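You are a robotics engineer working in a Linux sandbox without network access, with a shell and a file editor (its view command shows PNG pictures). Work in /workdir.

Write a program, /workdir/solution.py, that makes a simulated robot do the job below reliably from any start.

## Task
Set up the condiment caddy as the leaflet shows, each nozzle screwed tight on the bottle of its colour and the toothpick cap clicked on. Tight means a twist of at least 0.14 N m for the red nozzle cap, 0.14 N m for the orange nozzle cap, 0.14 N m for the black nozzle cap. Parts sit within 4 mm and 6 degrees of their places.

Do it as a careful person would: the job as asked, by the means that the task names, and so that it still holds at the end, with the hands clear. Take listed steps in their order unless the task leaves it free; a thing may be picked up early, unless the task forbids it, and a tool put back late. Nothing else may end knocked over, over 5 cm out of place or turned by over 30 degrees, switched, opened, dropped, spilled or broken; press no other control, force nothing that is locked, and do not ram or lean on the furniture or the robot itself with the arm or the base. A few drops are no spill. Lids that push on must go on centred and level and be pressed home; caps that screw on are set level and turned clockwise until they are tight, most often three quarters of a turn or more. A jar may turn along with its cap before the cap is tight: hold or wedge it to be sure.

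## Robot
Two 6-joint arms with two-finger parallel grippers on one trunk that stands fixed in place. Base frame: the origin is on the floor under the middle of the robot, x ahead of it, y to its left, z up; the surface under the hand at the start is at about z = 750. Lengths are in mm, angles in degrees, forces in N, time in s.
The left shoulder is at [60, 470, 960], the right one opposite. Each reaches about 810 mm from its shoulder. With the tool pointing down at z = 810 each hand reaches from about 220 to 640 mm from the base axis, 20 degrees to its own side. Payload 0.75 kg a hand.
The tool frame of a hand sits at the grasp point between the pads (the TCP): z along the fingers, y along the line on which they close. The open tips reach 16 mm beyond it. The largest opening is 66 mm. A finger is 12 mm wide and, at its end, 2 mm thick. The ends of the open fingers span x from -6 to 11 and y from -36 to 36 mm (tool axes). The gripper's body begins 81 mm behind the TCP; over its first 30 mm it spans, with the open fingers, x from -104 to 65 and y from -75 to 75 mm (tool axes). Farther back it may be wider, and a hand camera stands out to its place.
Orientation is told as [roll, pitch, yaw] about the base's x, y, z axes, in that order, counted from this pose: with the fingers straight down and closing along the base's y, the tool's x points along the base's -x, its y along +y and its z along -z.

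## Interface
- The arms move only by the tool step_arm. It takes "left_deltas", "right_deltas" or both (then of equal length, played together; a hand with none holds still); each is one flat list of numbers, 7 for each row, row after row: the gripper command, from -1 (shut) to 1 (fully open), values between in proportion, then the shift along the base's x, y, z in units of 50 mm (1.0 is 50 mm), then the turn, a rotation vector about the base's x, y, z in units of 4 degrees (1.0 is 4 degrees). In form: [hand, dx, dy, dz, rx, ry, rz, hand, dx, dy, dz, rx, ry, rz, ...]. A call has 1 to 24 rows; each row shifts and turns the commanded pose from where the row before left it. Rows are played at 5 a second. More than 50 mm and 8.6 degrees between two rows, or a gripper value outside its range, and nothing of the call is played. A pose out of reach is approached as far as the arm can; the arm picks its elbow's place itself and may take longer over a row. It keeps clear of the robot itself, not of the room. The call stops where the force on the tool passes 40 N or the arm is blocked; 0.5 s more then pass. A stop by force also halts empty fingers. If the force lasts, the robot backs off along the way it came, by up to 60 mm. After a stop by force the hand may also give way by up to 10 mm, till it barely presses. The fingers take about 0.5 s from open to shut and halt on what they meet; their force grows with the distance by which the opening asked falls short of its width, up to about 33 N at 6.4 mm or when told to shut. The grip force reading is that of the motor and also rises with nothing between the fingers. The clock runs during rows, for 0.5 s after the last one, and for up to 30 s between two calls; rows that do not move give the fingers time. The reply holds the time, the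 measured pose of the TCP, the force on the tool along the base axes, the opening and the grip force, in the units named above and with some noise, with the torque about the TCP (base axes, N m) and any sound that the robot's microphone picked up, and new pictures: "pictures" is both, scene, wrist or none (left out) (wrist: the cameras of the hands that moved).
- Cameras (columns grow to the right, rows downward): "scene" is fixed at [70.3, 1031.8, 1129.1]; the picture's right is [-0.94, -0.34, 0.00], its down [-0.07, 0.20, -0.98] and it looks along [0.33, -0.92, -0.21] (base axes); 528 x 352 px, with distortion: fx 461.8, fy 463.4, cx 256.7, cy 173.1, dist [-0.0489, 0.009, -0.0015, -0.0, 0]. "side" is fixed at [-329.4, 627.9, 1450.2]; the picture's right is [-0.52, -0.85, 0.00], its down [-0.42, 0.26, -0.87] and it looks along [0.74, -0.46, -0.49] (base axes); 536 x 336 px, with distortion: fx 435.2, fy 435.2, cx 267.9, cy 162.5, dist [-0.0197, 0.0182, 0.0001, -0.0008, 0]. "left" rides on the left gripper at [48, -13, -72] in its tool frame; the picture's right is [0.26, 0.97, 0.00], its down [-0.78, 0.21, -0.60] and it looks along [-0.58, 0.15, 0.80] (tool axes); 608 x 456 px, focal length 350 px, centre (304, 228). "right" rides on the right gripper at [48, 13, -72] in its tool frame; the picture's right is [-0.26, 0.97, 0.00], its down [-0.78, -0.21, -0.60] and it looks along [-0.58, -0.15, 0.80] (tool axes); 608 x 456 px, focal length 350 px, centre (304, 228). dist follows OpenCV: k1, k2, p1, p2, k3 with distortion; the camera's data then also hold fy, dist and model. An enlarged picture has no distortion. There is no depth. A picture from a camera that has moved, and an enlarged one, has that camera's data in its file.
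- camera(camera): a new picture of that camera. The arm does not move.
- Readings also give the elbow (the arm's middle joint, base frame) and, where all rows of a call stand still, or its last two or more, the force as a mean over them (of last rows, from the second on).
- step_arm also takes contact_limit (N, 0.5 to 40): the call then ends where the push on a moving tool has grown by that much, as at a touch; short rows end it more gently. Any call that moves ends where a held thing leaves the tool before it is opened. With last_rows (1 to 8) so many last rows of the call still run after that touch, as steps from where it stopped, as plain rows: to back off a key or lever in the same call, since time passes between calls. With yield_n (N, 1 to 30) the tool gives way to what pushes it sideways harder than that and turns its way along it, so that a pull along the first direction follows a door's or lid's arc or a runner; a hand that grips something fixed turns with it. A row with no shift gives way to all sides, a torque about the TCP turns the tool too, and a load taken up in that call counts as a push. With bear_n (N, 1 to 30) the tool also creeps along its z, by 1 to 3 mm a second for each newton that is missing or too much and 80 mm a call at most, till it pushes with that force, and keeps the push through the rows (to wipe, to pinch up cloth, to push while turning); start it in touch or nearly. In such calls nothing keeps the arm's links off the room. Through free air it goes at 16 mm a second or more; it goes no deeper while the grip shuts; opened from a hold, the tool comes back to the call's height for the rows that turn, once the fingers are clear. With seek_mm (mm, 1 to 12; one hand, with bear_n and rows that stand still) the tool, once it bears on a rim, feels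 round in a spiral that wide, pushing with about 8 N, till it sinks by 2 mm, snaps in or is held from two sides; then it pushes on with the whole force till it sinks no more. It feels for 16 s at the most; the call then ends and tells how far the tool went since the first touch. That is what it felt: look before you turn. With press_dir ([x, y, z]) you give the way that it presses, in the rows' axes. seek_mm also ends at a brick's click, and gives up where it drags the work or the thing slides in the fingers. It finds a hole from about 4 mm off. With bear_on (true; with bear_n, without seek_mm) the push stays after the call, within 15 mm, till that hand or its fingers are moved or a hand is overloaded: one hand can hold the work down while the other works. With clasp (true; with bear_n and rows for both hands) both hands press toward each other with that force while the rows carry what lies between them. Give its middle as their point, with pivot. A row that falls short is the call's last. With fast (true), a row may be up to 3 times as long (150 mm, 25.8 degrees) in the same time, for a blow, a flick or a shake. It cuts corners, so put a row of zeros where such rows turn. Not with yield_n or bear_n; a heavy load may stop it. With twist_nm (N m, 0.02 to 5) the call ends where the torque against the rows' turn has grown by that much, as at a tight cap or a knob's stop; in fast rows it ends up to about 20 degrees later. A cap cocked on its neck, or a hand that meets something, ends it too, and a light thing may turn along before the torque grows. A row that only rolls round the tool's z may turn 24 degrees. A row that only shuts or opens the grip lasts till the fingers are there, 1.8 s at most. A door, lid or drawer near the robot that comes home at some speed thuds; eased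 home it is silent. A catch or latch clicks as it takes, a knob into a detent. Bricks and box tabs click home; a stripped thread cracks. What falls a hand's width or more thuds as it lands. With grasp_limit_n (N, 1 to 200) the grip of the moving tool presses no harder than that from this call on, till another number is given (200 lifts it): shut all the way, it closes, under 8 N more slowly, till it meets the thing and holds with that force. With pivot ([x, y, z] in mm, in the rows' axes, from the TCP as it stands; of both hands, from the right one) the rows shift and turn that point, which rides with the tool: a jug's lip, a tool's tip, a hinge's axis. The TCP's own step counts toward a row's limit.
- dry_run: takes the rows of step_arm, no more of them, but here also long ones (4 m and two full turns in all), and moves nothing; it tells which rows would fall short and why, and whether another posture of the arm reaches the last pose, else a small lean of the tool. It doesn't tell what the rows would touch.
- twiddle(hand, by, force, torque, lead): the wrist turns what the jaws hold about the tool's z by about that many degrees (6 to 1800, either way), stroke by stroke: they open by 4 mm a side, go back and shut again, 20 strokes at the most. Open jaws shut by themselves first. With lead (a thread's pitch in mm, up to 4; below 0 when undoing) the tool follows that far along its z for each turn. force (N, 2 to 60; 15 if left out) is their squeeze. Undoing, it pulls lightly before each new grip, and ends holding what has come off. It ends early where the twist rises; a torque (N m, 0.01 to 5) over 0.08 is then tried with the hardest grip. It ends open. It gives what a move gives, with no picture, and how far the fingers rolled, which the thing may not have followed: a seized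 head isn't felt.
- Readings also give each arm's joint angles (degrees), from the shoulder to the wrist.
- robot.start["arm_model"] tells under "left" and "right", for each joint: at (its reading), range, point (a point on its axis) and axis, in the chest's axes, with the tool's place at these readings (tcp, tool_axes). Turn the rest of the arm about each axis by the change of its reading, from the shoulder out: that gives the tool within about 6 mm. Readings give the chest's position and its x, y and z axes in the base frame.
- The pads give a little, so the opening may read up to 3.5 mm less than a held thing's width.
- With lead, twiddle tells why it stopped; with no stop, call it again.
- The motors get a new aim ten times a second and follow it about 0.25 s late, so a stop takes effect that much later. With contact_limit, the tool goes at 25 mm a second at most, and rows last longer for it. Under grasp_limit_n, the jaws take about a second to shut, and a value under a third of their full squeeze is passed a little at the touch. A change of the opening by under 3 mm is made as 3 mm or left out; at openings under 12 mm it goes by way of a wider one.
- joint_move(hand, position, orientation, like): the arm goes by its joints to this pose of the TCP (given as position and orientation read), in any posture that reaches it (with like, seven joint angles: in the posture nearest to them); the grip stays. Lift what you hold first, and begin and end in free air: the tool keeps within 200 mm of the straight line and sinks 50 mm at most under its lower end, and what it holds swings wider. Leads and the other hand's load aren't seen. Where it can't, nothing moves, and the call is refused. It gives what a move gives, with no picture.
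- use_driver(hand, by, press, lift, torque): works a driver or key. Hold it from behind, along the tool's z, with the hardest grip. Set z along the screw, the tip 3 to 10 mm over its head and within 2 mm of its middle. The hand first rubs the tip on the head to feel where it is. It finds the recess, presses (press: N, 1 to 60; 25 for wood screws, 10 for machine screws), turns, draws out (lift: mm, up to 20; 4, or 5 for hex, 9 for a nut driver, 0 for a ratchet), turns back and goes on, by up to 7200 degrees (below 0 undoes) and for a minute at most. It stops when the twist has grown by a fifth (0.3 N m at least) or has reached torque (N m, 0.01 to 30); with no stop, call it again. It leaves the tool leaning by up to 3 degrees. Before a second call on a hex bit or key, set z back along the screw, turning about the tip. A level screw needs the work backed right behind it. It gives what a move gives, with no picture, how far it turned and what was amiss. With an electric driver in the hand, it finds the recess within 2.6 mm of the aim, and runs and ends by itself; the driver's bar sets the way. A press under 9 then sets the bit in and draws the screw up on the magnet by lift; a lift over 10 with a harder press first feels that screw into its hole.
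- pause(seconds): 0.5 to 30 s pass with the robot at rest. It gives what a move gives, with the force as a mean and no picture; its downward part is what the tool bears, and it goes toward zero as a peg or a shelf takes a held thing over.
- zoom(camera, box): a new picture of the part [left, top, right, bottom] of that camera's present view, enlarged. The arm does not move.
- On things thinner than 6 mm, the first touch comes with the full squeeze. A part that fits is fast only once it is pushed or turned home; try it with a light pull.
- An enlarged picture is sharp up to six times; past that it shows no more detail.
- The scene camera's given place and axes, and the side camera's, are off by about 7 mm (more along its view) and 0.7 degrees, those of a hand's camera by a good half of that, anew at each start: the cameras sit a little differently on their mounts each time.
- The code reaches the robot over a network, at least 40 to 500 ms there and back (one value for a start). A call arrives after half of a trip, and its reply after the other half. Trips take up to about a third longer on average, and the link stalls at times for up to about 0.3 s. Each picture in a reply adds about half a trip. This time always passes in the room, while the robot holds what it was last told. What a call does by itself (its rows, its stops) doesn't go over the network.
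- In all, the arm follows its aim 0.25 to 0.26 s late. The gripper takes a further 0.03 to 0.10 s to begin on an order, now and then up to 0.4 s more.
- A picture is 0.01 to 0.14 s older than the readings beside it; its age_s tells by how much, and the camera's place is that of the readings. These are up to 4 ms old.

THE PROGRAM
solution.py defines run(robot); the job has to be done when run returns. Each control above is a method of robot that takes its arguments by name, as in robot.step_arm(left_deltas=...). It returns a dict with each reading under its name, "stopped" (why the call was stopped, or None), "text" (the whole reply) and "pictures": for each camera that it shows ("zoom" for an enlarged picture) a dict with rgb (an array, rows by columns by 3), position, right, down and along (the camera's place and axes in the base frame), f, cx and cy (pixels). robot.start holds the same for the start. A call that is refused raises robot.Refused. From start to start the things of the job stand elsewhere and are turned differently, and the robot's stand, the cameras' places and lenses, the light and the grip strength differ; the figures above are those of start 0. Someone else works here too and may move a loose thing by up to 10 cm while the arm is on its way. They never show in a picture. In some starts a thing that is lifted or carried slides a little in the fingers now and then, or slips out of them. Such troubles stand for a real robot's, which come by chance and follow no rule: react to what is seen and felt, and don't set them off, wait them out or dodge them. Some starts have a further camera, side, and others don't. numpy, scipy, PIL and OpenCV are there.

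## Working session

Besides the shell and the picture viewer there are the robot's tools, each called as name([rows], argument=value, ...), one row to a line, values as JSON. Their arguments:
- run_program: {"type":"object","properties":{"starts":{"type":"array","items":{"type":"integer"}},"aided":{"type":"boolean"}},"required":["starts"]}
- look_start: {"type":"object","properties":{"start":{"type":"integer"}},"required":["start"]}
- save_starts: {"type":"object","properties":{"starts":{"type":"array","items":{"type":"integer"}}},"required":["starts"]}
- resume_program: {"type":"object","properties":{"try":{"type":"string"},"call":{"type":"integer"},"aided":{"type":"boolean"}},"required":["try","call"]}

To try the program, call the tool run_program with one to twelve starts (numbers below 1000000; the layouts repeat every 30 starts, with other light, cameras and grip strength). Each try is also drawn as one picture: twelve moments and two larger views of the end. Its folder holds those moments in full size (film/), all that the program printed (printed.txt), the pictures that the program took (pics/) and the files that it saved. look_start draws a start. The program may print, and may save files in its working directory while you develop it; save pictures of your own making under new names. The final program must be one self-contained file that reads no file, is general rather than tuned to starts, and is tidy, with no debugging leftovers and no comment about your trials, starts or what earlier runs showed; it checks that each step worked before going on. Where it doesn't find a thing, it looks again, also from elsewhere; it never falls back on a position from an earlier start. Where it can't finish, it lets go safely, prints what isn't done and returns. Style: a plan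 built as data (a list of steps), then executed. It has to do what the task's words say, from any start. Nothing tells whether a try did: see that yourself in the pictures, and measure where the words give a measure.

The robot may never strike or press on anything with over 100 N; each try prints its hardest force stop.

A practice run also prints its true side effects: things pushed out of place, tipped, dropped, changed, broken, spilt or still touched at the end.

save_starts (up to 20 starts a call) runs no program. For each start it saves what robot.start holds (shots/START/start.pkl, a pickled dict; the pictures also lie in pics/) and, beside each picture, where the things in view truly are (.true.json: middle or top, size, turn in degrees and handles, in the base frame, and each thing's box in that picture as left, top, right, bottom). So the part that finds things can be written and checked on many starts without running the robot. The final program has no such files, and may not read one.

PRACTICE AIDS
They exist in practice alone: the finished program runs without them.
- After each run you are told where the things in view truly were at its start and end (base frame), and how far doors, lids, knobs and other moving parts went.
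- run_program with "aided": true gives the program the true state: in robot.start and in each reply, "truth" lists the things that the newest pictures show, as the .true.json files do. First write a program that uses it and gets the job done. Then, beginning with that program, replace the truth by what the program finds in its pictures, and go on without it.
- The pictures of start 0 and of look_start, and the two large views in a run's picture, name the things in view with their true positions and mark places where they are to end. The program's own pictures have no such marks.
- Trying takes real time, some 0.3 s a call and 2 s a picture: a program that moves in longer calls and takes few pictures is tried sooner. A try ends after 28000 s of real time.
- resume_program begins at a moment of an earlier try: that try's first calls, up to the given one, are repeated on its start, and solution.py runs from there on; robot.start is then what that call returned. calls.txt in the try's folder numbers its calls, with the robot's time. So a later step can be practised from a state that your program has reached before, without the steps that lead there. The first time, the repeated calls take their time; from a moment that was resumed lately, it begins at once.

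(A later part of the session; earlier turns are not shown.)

View /workdir/dev/t.png

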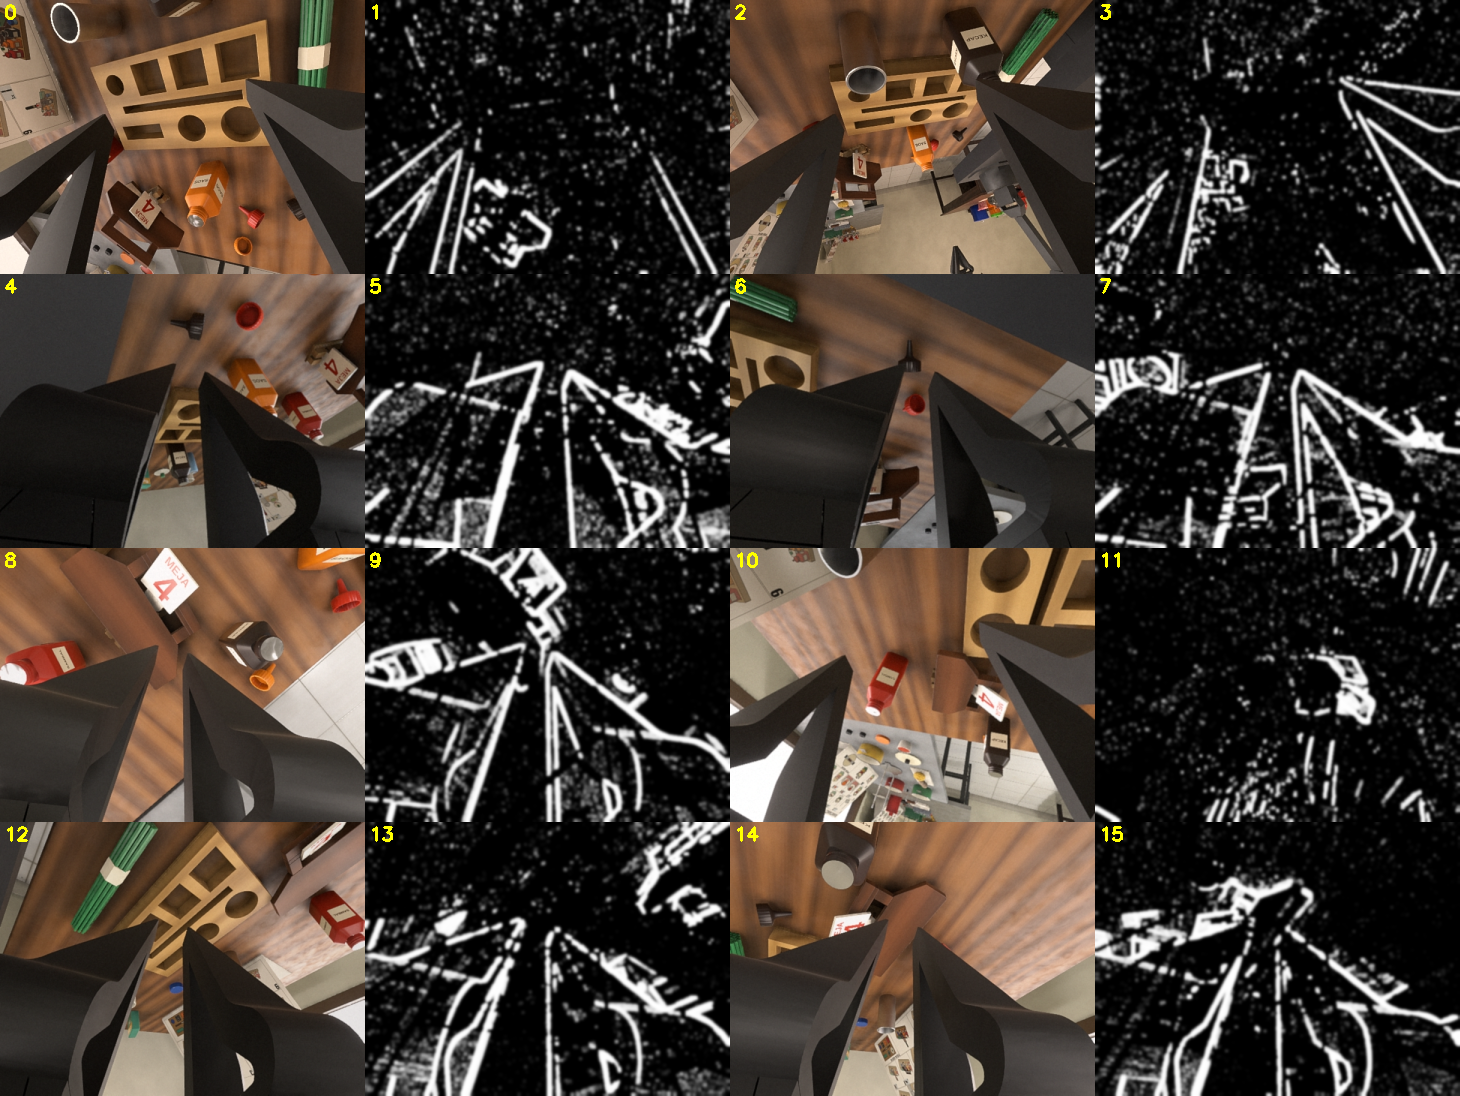

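```bash
cd /workdir; wc -l src/*.py; cat build.sh; cat solution.py; ls runs | tail -30; cat src/00_head.py src/10_geometry.py src/20_shapes.py
```

```text
    36 src/00_head.py
    79 src/10_geometry.py
   110 src/20_shapes.py
   197 src/25_parts.py
   182 src/30_arm.py
   223 src/40_edges.py
   164 src/45_find.py
   311 src/50_motion.py
   144 src/60_calibrate.py
   162 src/65_search.py
   427 src/70_plan.py
   378 src/80_skills.py
   121 src/85_fasten.py
   145 src/90_job.py
  2679 total
#!/bin/bash
# concatenates src/*.py into dev/sol.py; "build.sh final" also writes solution.py
cd /workdir; cat src/*.py > dev/sol.py
[ "$1" = final ] && cp dev/sol.py solution.py
exit 0
import sys;sys.path.insert(0,'/workdir/dev')
from drops import *
@guarded
def run(robot):
    rng=np.random.default_rng(int(abs(robot.start['right_position'][0]*10)))
    collect(robot,['card','handle',rng.choice(['pot','lid','black nozzle','cup'])] if rng.uniform()<.65 else ['handle',rng.choice(['pot','lid','black nozzle'])])
031_start22
031_start3
031_start7
031_start9
032_start1
032_start11
032_start12
032_start13
032_start15
032_start16
032_start18
032_start29
032_start3
032_start6
032_start7
032_start8
033_start10
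033_start17
033_start19
033_start2
033_start4
033_start5
034_start1
034_start11
034_start12
034_start13
034_start15
034_start18
034_start6
034_start8
"""Sets up the condiment caddy with two arms, guided by the hand cameras.

Lengths are in mm and angles in radians; a pose is a 4 x 4 matrix in the base frame.
"""
import contextlib
import copy
import functools
import itertools
import re
from dataclasses import dataclass, field

import cv2
import numpy as np
from scipy.optimize import least_squares
from scipy.spatial import ConvexHull
from scipy.spatial.distance import cdist
from scipy.spatial.transform import Rotation

DEG = np.pi / 180
TABLE = 750.0
UP = np.array([0.0, 0.0, 1.0])
RANDOM = np.random.default_rng(0)


class Trouble(Exception):
    """A step did not go as it should."""


class Lost(Trouble):
    """A thing is not where it was taken to be."""

    def __init__(self, thing):
        super().__init__(f"the {thing.name} is not where it should be")
        self.thing = thing


# ---------------------------------------------------------------- geometry

def rot(vector):
    return cv2.Rodrigues(np.asarray(vector, float))[0]


def rotvec(R):
    return Rotation.from_matrix(R).as_rotvec()


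def rx(a):
    c, s = np.cos(a), np.sin(a)
    return np.array([[1, 0, 0], [0, c, -s], [0, s, c]])


def ry(a):
    c, s = np.cos(a), np.sin(a)
    return np.array([[c, 0, s], [0, 1, 0], [-s, 0, c]])


def rz(a):
    c, s = np.cos(a), np.sin(a)
    return np.array([[c, -s, 0], [s, c, 0], [0, 0, 1]])


def pose(R=None, p=(0, 0, 0)):
    T = np.eye(4)
    if R is not None:
        T[:3, :3] = R
    T[:3, 3] = p
    return T


def inverse(T):
    return pose(T[:3, :3].T, -T[:3, :3].T @ T[:3, 3])


def apply(T, points):
    return np.asarray(points, float) @ T[:3, :3].T + T[:3, 3]


def shifted(T, shift):
    return pose(T[:3, :3], T[:3, 3] + shift)


def turned(T, R, about):
    return pose(R @ T[:3, :3], about + R @ (T[:3, 3] - about))


def norm(v):
    return np.linalg.norm(v, axis=-1)


def unit(v):
    return v / np.maximum(np.linalg.norm(v, axis=-1, keepdims=True), 1e-9)


def angle(a, b):
    return np.arccos(np.clip(unit(a) @ unit(b), -1, 1))


def wrap(a, period=2 * np.pi):
    return (a + period / 2) % period - period / 2


def heading(v):
    return np.arctan2(v[1], v[0])


def swing(a, b):
    """The shortest rotation that takes direction a to direction b."""
    return rot(unit(np.cross(a, b)) * angle(a, b))


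def blend(A, B, t):
    R = rot(t * rotvec(B[:3, :3] @ A[:3, :3].T)) @ A[:3, :3]
    return pose(R, A[:3, 3] + t * (B[:3, 3] - A[:3, 3]))


# ---------------------------------------------------------------- shapes

def ring(z, hx, hy=None, corner=None, x=0.0, y=0.0):
    """A level rectangle with rounded corners, or a circle if only hx is given."""
    if hy is None:
        a = np.arange(48) * 7.5 * DEG
        return np.c_[x + hx * np.cos(a), y + hx * np.sin(a), np.full(48, z)]
    points = []
    for quarter, (sx, sy) in enumerate([(1, 1), (-1, 1), (-1, -1), (1, -1)]):
        for a in (quarter + np.linspace(0, 1, 7 if corner else 1)) * np.pi / 2:
            points.append([x + sx * (hx - corner) + corner * np.cos(a),
                           y + sy * (hy - corner) + corner * np.sin(a), z])
    return np.array(points)


def lathe(*profile):
    return np.vstack([ring(z, radius) for z, radius in profile])


def hexagonal(radius, rounding, zs):
    """An upright hexagonal bar with rounded edges, two of them on the y axis."""
    return np.array([rz(k * 60 * DEG) @ (rz(a * DEG) @ [0, rounding, z] + [0, radius, 0])
                     for k, a, z in itertools.product(range(6), (-30, 0, 30), zs)])


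def box(xs, ys, zs):
    return np.array(list(itertools.product(xs, ys, zs)), float)


def slab(outline, half):
    """An outline in x and z, made thick along y."""
    return np.array([[x, y, z] for x, z in outline for y in (-half, half)], float)


def samples(a, b, step):
    """Points along a segment, each with the piece of the segment that it stands for."""
    n = max(1, int(round(norm(b - a) / step)))
    return a + (np.arange(n)[:, None] + 0.5) / n * (b - a), np.tile((b - a) / n, (n, 1))


def bounding_block(corners):
    """Middle, half sizes and corner radius of an upright rounded box around a solid."""
    low, high = corners.min(axis=0), corners.max(axis=0)
    middle, half = (low + high) / 2, (high - low) / 2
    diagonal = abs(corners - middle)[:, :2].sum(axis=1).max()
    return np.r_[middle, half, min((half[0] + half[1] - diagonal) / (2 - np.sqrt(2)), *half[:2])]


def slices(corners):
    """A solid in three layers if it narrows much toward its top, else whole."""
    levels = np.unique(corners[:, 2])
    knee, top = (corners[corners[:, 2] == z] for z in levels[-2:])
    if len(levels) < 3 or np.ptp(knee[:, 0]) - np.ptp(top[:, 0]) < 10:
        return [corners]
    waist = (knee[:, None] + top).reshape(-1, 3) / 2
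    return [corners[corners[:, 2] < levels[-1]], np.vstack([knee, waist]), np.vstack([waist, top])]


class Shape:
    """A union of convex solids, with the lines on it that a camera may see.

    marks are closed lines on the surface, each with the normal of the face that it lies on.
    """

    def __init__(self, solids, marks=(), step=2.5):
        self.solids, self.planes, lines = solids, [], []
        for corners in solids:
            hull = ConvexHull(corners)
            normals = hull.equations[:, :3]
            self.planes.append(np.unique(hull.equations.round(3), axis=0))
            for face, neighbours in enumerate(hull.neighbors):
                for k, other in enumerate(neighbours):
                    if face < other and normals[face] @ normals[other] < 0.9999:
                        a, b = corners[np.delete(hull.simplices[face], k)]
                        lines.append((a, b, normals[face], normals[other],
                                      normals[face] @ normals[other] < 0.6))
        for loop, normal in marks:
            for a, b in zip(loop, np.roll(loop, 1, axis=0)):
                lines.append((a, b, normal, normal, True))
        pieces = [samples(a, b, step) for a, b, *_ in lines]
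        counts = [len(points) for points, _ in pieces]
        self.points = np.vstack([points for points, _ in pieces])
        self.tangents = np.vstack([tangents for _, tangents in pieces])
        self.left, self.right, self.sharp = (
            np.repeat([line[k] for line in lines], counts, axis=0) for k in (2, 3, 4))
        self.corners = corners = np.vstack(solids)
        self.low, self.high = corners.min(axis=0), corners.max(axis=0)
        self.middle = (self.low + self.high) / 2
        self.radius = norm(corners - self.middle).max()
        cells = np.unique((self.points / 9).round(), axis=0, return_index=True)[1]
        self.skin = self.points[cells]
        self.blocks = np.array([bounding_block(part) for solid in solids for part in slices(solid)])

    def hides(self, points, eye, shrink):
        """Which points are hidden from the eye; all in the shape's own frame."""
        hidden = np.zeros(len(points), bool)
        rays = eye - points
        along = np.clip(((self.middle - points) * rays).sum(1) / (rays * rays).sum(1), 0, 1)
        near = np.flatnonzero(
            norm(points + along[:, None] * rays - self.middle) < self.radius + abs(shrink))
        for planes in self.planes if len(near) else ():
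            height = points[near] @ planes[:, :3].T + planes[:, 3] + shrink
            slope = rays[near] @ planes[:, :3].T
            crossing = -height / np.where(abs(slope) < 1e-9, 1e-9, slope)
            enter = np.where(slope < 0, crossing, 0).max(axis=1)
            leave = np.where(slope >= 0, crossing, 1).min(axis=1)
            hidden[near] |= np.maximum(enter, 0) < np.minimum(leave, 1)
        return hidden
```

```bash
cd /workdir; cat src/25_parts.py src/30_arm.py
```

```text
# ---------------------------------------------------------------- the things of the job

CADDY_TOP, CADDY_FLOOR = 34.0, 8.0
POCKETS = {
    "pot": (-92, 44, 28.15), "cup": (-16, 44, 23.2), "tissue box": (78, 44, 39.4, 13.4, 0),
    "red bottle": (-99, -44, 24.2, 24.2, 0), "orange bottle": (-33, -44, 24.2, 24.2, 0),
    "black bottle": (33, -44, 24.2, 24.2, 0), "jar": (99, -44, 17.2),
    "handle": (0, 0, 100, 6.65, 0)}
CADDY = Shape([box((-135, 135), (-80, 80), (0, CADDY_TOP))],
              [(ring(CADDY_TOP, *size, x=x, y=y), UP) for x, y, *size in POCKETS.values()])
POT = Shape([lathe((0, 24.5), (3, 27), (52, 27))], [(ring(52, 24.5), UP)])
LID = Shape([lathe((0, 21), (6, 21)), lathe((6, 27.5), (9, 27.5)),
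             lathe((13.5, 8), (25, 8), (26.2, 7))])
CUP = Shape([lathe((0, 19.5), (3, 22), (90, 22))], [(ring(90, 19.5), UP)])
TISSUE_BOX = Shape([np.vstack([ring(z, 38 - cut, 12 - cut, 3.2 - cut) for z, cut in
                               [(0, 3), (0.9, 0.9), (3, 0), (59.3, 0), (61.4, 0.9), (62.3, 3)]])])
BOTTLE = Shape([np.vstack([ring(0, 20.2, 20.2, 5.6), ring(3, 23, 23, 8.4), ring(90, 23, 23, 8.4),
                           ring(104, 13.3, 13.3, 5)]), lathe((104, 13), (120, 13))])
JAR = Shape([lathe((0, 14), (2, 16), (62, 16))])
JAR_CAP = Shape([lathe((0, 19), (13.5, 19), (15, 17.4))])
NOZZLE = Shape([lathe((0, 17.1), (14.6, 17.1), (20.4, 5.4)), lathe((20.4, 5.4), (44, 3))],
               [(ring(0, 15), -UP)])
HANDLE = Shape([slab([(-99, 0), (99, 0), (99, 40), (58, 68), (-58, 68), (-99, 40)], 6),
                box((42, 58), (-6, 6), (68, 90)), box((-58, -42), (-6, 6), (68, 90)),
                box((-58, 58), (-6, 6), (90, 110))], [(ring(110, 16.2, 2.7, 0), UP)])
CARD = Shape([box((-28, 28), (-2, 2), (14, 70)), box((-15, 15), (-2, 2), (0, 14))])
BUNDLE = Shape([hexagonal(11.9, 3, (0, 200)), hexagonal(12.4, 3, (110, 135))], step=5)
RACK = Shape([box((-71, 28), (-20, 20), (0, 8)), box((-14, 14), (-60, 60), (0, 8)),
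              *(box(xs, ys, (8, 20)) for xs in ((-71, -52.6), (-47.4, -6.7), (6.7, 28))
                for ys in ((-15, -3), (3, 15)))])
HANDLE_IN_RACK, CARD_IN_RACK = (pose(rz(-90 * DEG), (x, 0, 8)) for x in (0, -50))
LEAFLET = Shape([box((-212, 212), (0, 3), (0, 301))])
LEAFLET_STAND = Shape([box((-212, 212), (40, 200), (0, 60)), box((-212, 212), (110, 200), (0, 180))],
                      step=999)
LEAFLET_LEAN = rx(-30 * DEG)
DECK = Shape([box((-300, 180), (-600, 600), (773, 843))], step=999)
WALL = Shape([box((-300, 1000), (-100, 0), (0, 1600))], step=999)
NOT_YET_SEEN = [(Shape([box((190, 900), (-620, 520), (750, 880))], step=999), np.eye(4)),
                (Shape([box((-450, 450), (0, 200), (0, 330))], step=999),
                 pose(rz(-90 * DEG) @ LEAFLET_LEAN, (570, -200, TABLE)))]


@dataclass
class Grip:
    """A point of a thing where the fingers may close on it: along its y, turned by spin.

    bite: how far the fingertips may reach past the point
    """
    z: float
    width: float
    x: float = 0.0
    bite: float = 12.0
    spin: float = 0.0
    cost: float = 0.0


@dataclass(eq=False)
class Thing:
    """A thing, its own z pointing up as it stands in the finished caddy.

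    paint: for each of its colours, points at which it shows that colour
    period: the turn about z after which it looks the same (0 if it is round)
    rests: how it may be turned when found on the table; falls: how, after a fall
    base, seat: what it goes on or into, and its pose there
    depth: how far it is lowered from first meeting its base until it is seated
    sink: how much farther it goes when it is screwed or pressed home
    slack: how exactly it must be lined up with its seat
    topple: from how far off upright it falls onto its foot (None if it cannot stand)
    """
    name: str
    shape: Shape
    paint: dict
    period: float = 0.0
    rests: tuple = (np.eye(4),)
    falls: tuple = ()
    base: "Thing" = None
    seat: np.ndarray = None
    depth: float = 0.0
    sink: float = 0.0
    grips: tuple = ()
    slack: float = 2.0
    topple: float = 0.0
    pose: np.ndarray = None
    seated: bool = False
    on_base: np.ndarray = None
    last_seen: np.ndarray = None
    taken_from: np.ndarray = None
    confirmed: bool = False
    fastened: bool = False
    turned: float = 0.0

    @property
    def middle(self):
        return apply(self.pose, self.shape.middle)

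    @property
    def goal(self):
        return self.base.pose @ self.seat

    @property
    def bases(self):
        """What the thing goes on, from the caddy upward."""
        return [*self.base.bases, self.base] if self.base else []

    @property
    def due(self):
        """Whether what it goes on is in place."""
        return all(base.seated for base in self.bases[1:])

    @property
    def mouth(self):
        """Points around the rim of the thing's seat."""
        return apply(self.goal, ring(self.depth + 2, *(self.shape.high[:2] + 4), 0))

    @property
    def way_in(self):
        """Points around the thing and around the top of its base."""
        return np.vstack([apply(T, self.shape.corners) for T in (self.pose, shifted(self.goal, -45 * UP))])

    def dots(self, count=30):
        """Some points all over the thing."""
        return apply(self.pose, self.shape.skin[::1 + len(self.shape.skin) // count])

    def variants(self, T):
        """The poses that look the same as this one."""
        step = self.period or 15 * DEG
        if not self.period and abs(T[2, 2]) < 0.8:
            T = T @ pose(rz(heading(-T[2, :2])))
        return [T @ pose(rz(k * step)) for k in range(round(2 * np.pi / step))]

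    def nearest(self, T, like):
        """The pose that looks the same as T and is turned least from another."""
        R = T[:3, :3].T @ like[:3, :3]
        turn = np.arctan2(R[1, 0] - R[0, 1], R[0, 0] + R[1, 1])
        return T @ pose(rz(turn - wrap(turn, self.period) if self.period else turn))


def catalogue():
    """The things of the job by name, the most striking first."""
    things = {}

    def add(name, shape, paint, grips=(), base="caddy", height=CADDY_FLOOR,
            depth=CADDY_TOP - CADDY_FLOOR, **more):
        x, y = POCKETS.get(name, (0, 0))[:2]
        things[name] = Thing(name, shape, paint, base=things[base] if grips else None,
                             seat=pose(p=(x, y, height)), depth=depth, grips=grips, **more)

    def across(z, width, x, bite=12.0):
        return [Grip(z, width, k * x, bite, cost=0.4 * abs(k)) for k in (0, -1, 1)]

    def core(half, *zs):
        return box((-half, half), (-half, half), zs)

    def laid(shape, R):
        low = (shape.corners @ R.T)[:, 2].min()
        return pose(R, np.r_[-(R @ shape.middle)[:2], -low])

    def tumbled(shape, *turns):
        return tuple(laid(shape, turn) for turn in turns)

    on_side, on_face, on_head = ry(90 * DEG), rx(90 * DEG), ry(180 * DEG)
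    in_rack = dict(period=180 * DEG, rests=(pose(p=(0, 0, 8)),), slack=1.0, topple=None)
    by_neck = [Grip(114, 26, bite=7, spin=k * 15 * DEG, cost=3) for k in range(6)]
    add("caddy", CADDY, {"beech": box((-129, -66, 0, 66, 129), (-75, -14, 75), [CADDY_TOP])},
        period=360 * DEG)
    add("leaflet", LEAFLET, {"paper": box(np.linspace(-200, 200, 7), [0], (8, 28, 110))},
        period=360 * DEG, rests=(pose(rz(-90 * DEG) @ LEAFLET_LEAN, (0, 0, 2)),))
    add("handle", HANDLE, {"brown": np.vstack([box((-90, -60, 0, 60, 90), [0], (22, 38)),
                                               box((-48, 0, 48), [0], (60, 100))])},
        across(101, 12, 45, 9), falls=tumbled(HANDLE, on_face), **in_rack)
    add("card", CARD, {"pale": box((-23, 0, 23), [0], (20, 42, 65))}, across(57, 4, 18, 8),
        "handle", 96, 14, falls=tumbled(CARD, on_face), **in_rack)
    add("rack", RACK, {"beech": box((-62, -36, -18, 18), (-9, 9), [20])}, period=360 * DEG, rests=(),
        falls=(np.eye(4),))
    for colour in ("red", "orange", "black"):
        add(colour + " bottle", BOTTLE, {colour: core(16, 72, 86)}, [Grip(78, 46), *by_neck],
            period=90 * DEG, falls=tumbled(BOTTLE, on_side))
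    add("tissue box", TISSUE_BOX, {"teal": box((-31, 0, 31), (-7, 7), (8, 56))}, across(47, 24, 20),
        period=180 * DEG, falls=tumbled(TISSUE_BOX, on_face, on_side))
    add("jar", JAR, {"sky": core(8, 8, 32, 56)}, [Grip(48, 32), Grip(15, 32, cost=3)],
        falls=tumbled(JAR, on_side))
    add("pot", POT, {"relish": core(5, 38), "pale": core(16, 14, 50)}, [Grip(42, 54)],
        falls=tumbled(POT, on_side))
    add("lid", LID, {"pale": ring(8, 21)[::6], "green": core(2, 20)}, [Grip(20, 16)], "pot", 46, 6)
    add("cup", CUP, {"grey": core(10, 90), "line": ring(90, 20.7)[::4]}, [Grip(73, 44)], falls=tumbled(CUP, on_side))
    add("jar cap", JAR_CAP, {"blue": core(9, 8)}, [Grip(9.5, 38)], "jar", 54.5, 7.5, sink=1, slack=1.2,
        falls=tumbled(JAR_CAP, on_head))
    add("chopsticks", BUNDLE, {"green": core(5, 8, 50, 95, 150, 192), "pale": core(3, 122)},
        [Grip(z, 30, bite=5.5, cost=abs(z - 125) / 100) for z in (125, 150, 178, 85)],
        "cup", 3, 87, rests=tumbled(BUNDLE, on_side), slack=2.0, topple=None)
    for colour in ("red", "orange", "black"):
        add(colour + " nozzle", NOZZLE, {colour: np.vstack([core(8, 4, 12), core(1, 28)])},
            [Grip(9.5, 34, bite=8)], colour + " bottle", 114, 6, sink=6, slack=1.2, topple=31 * DEG,
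            rests=(laid(NOZZLE, ry(115.7 * DEG)), np.eye(4)))
    return things


# ---------------------------------------------------------------- the arms

UPPER_ARM, FOREARM, HAND = np.array([59.55, 0.0, 300.0]), 300.0, 199.8
LONGEST = 594.0  # from shoulder to wrist
NEAREST = 130.0  # x of the tool, clear of the robot's own body
TOOL_DOWN = np.diag([-1.0, 1.0, -1.0])
WRIST_TO_TOOL = np.array([[0, 0, 1.0], [0, 1, 0], [-1, 0, 0]])
JOINT_LOW = np.array([-110, -70, 25, -150, 16, -168]) * DEG
JOINT_HIGH = np.array([110, 68.5, 150, 150, 120, 168]) * DEG
JOINT_RESERVE = np.array([5, 1.2, 3, 10, 2.5, 4]) * DEG
JOINT_ENDS = np.array([[-174, -103, 14, -174, -104, -174.5], [174, 70.5, 177, 174, 125.5, 174.5]]) * DEG
STIFFNESS = np.array([300, 300, 300, 70, 70, 70]) * 1e3  # N mm per radian
FRICTION = np.array([0.1, 0.85, 0.38, 0.15, 0.2, 0.2]) * DEG
WEIGHTS = np.array([15.9, 1.5, 3.2, 270, 260])  # N at elbow, wrist and tool; N mm along its x and y
WIDEST = 66.0
PAD, TIP = 2.75, 16.0  # x of the pads' middle and z of their tips, in the tool's axes

FINGER_SECTIONS = np.array([  # z, x from, x to, y from, y to: in the tool's axes, when shut
    [16, -2, 7.5, 0, 2], [-33, -23, 18.5, 3.9, 27], [-48, -29, 28, 5, 28], [-70, -22, 20, 5.5, 28]])
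FINGERS = [Shape([np.vstack([box(s[1:3], side * s[3:5], s[:1]) for s in FINGER_SECTIONS])], step=99)
           for side in (1, -1)]
PALM = Shape([box((-24, 22), (-79, 79), (-105, -61)), box((-116, 64), (-31, 31), (-144, -92)),
              box((-40, 40), (-40, 40), (-240, -100))], step=999)


def finger_points():
    points = []
    for z in (16, 11, 5, -2, -10, -19, -28, -38, -48, -59):
        x0, x1, y0, y1 = (np.interp(-z, -FINGER_SECTIONS[:, 0], s) for s in FINGER_SECTIONS.T[1:])
        xs = np.linspace(min(x0, -3.3), max(x1, 8.8), 3 if z > -15 else 5)
        points.append(box(xs, (y0, y1), [z]))
    return np.vstack(points)


FINGER_POINTS = finger_points()
HAND_BALLS = np.vstack([np.c_[centres, np.full(len(centres), radius)] for centres, radius in [
    (box((-11, 9), np.linspace(-66, 66, 8), (-74, -92)), 13),
    (box((48,), (-13, 13), (-80,)), 15), (box((28, 48), (-10, 10), (-100,)), 16),
    (box((-102, -86, -70), (-17, 0, 17), (-106, -130)), 14), (box((-48,), (-12, 12), (-135,)), 18),
    (box((0,), (0,), (-130, -165, -200)), 44)]])
FINGERS_END = 2 * len(FINGER_POINTS)
LINK_SHARES = np.array([[1 - t, t] for t in np.arange(1, 7) / 6] + [[0, t] for t in (0.8, 0.6, 0.4)])


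def hand_balls(T, opening):
    finger = FINGER_POINTS + [0, opening / 2, 0]
    return (apply(T, np.vstack([finger, finger * [1, -1, 1], HAND_BALLS[:, :3]])),
            np.r_[np.zeros(FINGERS_END), HAND_BALLS[:, 3]])


def chain(q):
    """Elbow, wrist and tool pose, from the shoulder, for six joint angles."""
    upper = rz(q[0]) @ ry(q[1])
    fore = upper @ ry(q[2] - np.pi / 2)
    hand = fore @ rx(q[3]) @ ry(q[4]) @ rx(q[5])
    elbow = upper @ UPPER_ARM
    wrist = elbow + FOREARM * fore[:, 0]
    return elbow, wrist, pose(hand @ WRIST_TO_TOOL, wrist + HAND * hand[:, 0])


def unchain(T):
    """The joint angles that put the tool at a pose from the shoulder, or as near as they can."""
    wrist = T[:3, 3] - HAND * T[:3, 2]
    a, b, span = norm(UPPER_ARM), FOREARM, norm(wrist)
    rise = np.arcsin(wrist[2] / span)
    upper = rise + np.arccos(np.clip((a * a + span * span - b * b) / (2 * a * span), -1, 1))
    fore = rise - np.arccos(np.clip((b * b + span * span - a * a) / (2 * b * span), -1, 1))
    shoulder = np.arctan2(UPPER_ARM[2], UPPER_ARM[0]) - upper
    M = (rz(heading(wrist)) @ ry(-fore)).T @ T[:3, :3] @ WRIST_TO_TOOL.T
    return np.array([heading(wrist), shoulder, np.pi / 2 - fore - shoulder,
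                     np.arctan2(M[1, 0], -M[2, 0]), np.arccos(np.clip(M[0, 0], -1, 1)),
                     np.arctan2(M[0, 1], M[0, 2])])


def camera_pose(picture):
    axes = np.array([picture["right"], picture["down"], picture["along"]]).T
    return pose(Rotation.from_matrix(axes).as_matrix(), picture["position"])


class Arm:
    """One arm: its readings, and how its true pose differs from them.

    Joint angles are always as read; tool and camera poses are the true ones.
    """

    def __init__(self, name, start):
        self.name = name
        self.shoulder = np.add(start["chest position"], start["arm_model"][name]["point"][1])
        self.side = np.sign(self.shoulder[1])
        self.read(start)
        self.picture = start["pictures"][name]
        self.given_mount = inverse(self.reading) @ camera_pose(self.picture)
        self.set_errors(np.zeros(18))
        self.restart()
        self.gain = np.ones(3, np.float32)
        self.grip, self.straining = WIDEST, False
        self.load = self.hold = self.grasp = None

    def read(self, reply):
        roll, pitch, yaw = np.array(reply[self.name + "_orientation"]) * DEG
        self.reading = pose(rz(yaw) @ ry(pitch) @ rx(roll) @ TOOL_DOWN,
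                            reply[self.name + "_position"])
        self.q = unchain(shifted(self.reading, -self.shoulder))
        self.opening = reply[self.name + "_opening"]

    def restart(self):
        """Takes the arm to be at rest where it was told to be, as it is after a stop."""
        self.aim = self.q
        self.bias, self.sense, self.push = np.zeros((3, 6))
        self.command = self.command_for(self.q)

    def sag(self, q):
        """How far the arm's own weight turns its soft joints."""
        heights = np.array([[elbow[2], wrist[2], T[2, 3], T[2, 0], T[2, 1] * self.side]
                            for elbow, wrist, T in map(chain, q + 1e-4 * np.eye(7, 6))])
        return (heights[6] - heights[:6]) @ WEIGHTS / 1e-4 / STIFFNESS

    def command_for(self, q):
        """Takes a new aim; returns a command that makes up for the joints' sag and friction."""
        self.sense = np.clip(self.sense + (q - self.aim) / (0.1 * DEG), -1, 1)
        self.aim = q
        q = np.clip(q - self.sag(q) + self.bias + self.push + self.sense * FRICTION, *JOINT_ENDS)
        return shifted(chain(q)[2], self.shoulder)

    def bear(self, point, newtons):
        """Sets the soft joints' commands so that a point on the tool presses straight down."""
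        heights = [apply(self.tool(self.aim + step), point)[2] for step in 1e-4 * np.eye(7, 6)]
        self.push = newtons * (heights[6] - heights[:6]) / 1e-4 / STIFFNESS

    def set_errors(self, errors):
        """Offsets of the joints, of the camera's mount and of the arm's foot."""
        self.errors = errors
        self.mount = self.given_mount @ pose(rot(errors[9:12]), errors[6:9])
        self.foot = pose(rot(errors[15:18]), self.shoulder + errors[12:15])
        self.from_foot = inverse(self.foot)

    def tool(self, q=None):
        return self.foot @ chain((self.q if q is None else q) + self.errors[:6])[2]

    def joints(self, T, utmost=False):
        """Joint angles for a tool pose, or None if it is out of comfortable or utmost reach."""
        local, utmost = self.from_foot @ T, utmost or self.straining
        if norm(local[:3, 3] - HAND * local[:3, 2]) > LONGEST + 6 * utmost:
            return None
        q = unchain(local) - self.errors[:6]
        room = np.minimum(q - JOINT_LOW, JOINT_HIGH - q - np.maximum(self.errors[:6], 0))
        return q if (room + JOINT_RESERVE * utmost > 0).all() else None

    def shoulder_pace(self, q):
        """How far the shoulder may rise in a row: near full stretch, its lag reads as a large force."""
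        slack = max(LONGEST + 8 - norm(chain(q)[1]), 6)
        return 0.066 * DEG * slack * (1 if self.load else 2.5)

    def joints_at(self, picture):
        tool = camera_pose(picture) @ inverse(self.given_mount)
        return unchain(shifted(tool, -self.shoulder))

    def frame(self, points):
        """The part of the hand's picture that shows some points."""
        view = View(self.picture, self.tool() @ self.mount)
        pixels = view.project(points)[0]
        low, high = pixels.min(axis=0), pixels.max(axis=0)
        half = view.size / 2 * np.clip(((high - low + 40) / view.size).max(), 0.33, 1)
        middle = np.clip((low + high) / 2, half, view.size - half)
        return [int(x) for x in np.r_[middle - half, middle + half]]

    def balls(self, q, opening):
        """Centres and radii of balls that cover the arm, the fingers' first."""
        elbow, wrist, T = chain(q + self.errors[:6])
        centres, radii = hand_balls(T, opening)
        links = LINK_SHARES @ np.array([wrist, elbow])
        return apply(self.foot, np.vstack([centres, links])), np.r_[radii, np.full(len(links), 45)]

    def holds(self, width):
        """Whether the fingers stand as they do on a thing of this width."""
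        return max(width - 5.5, 0.25) < self.opening < width + 4

    def fingers(self, T, opening):
        return [(shape, T @ pose(p=(0, side * opening / 2, 0)))
                for shape, side in zip(FINGERS, (1, -1))]
```

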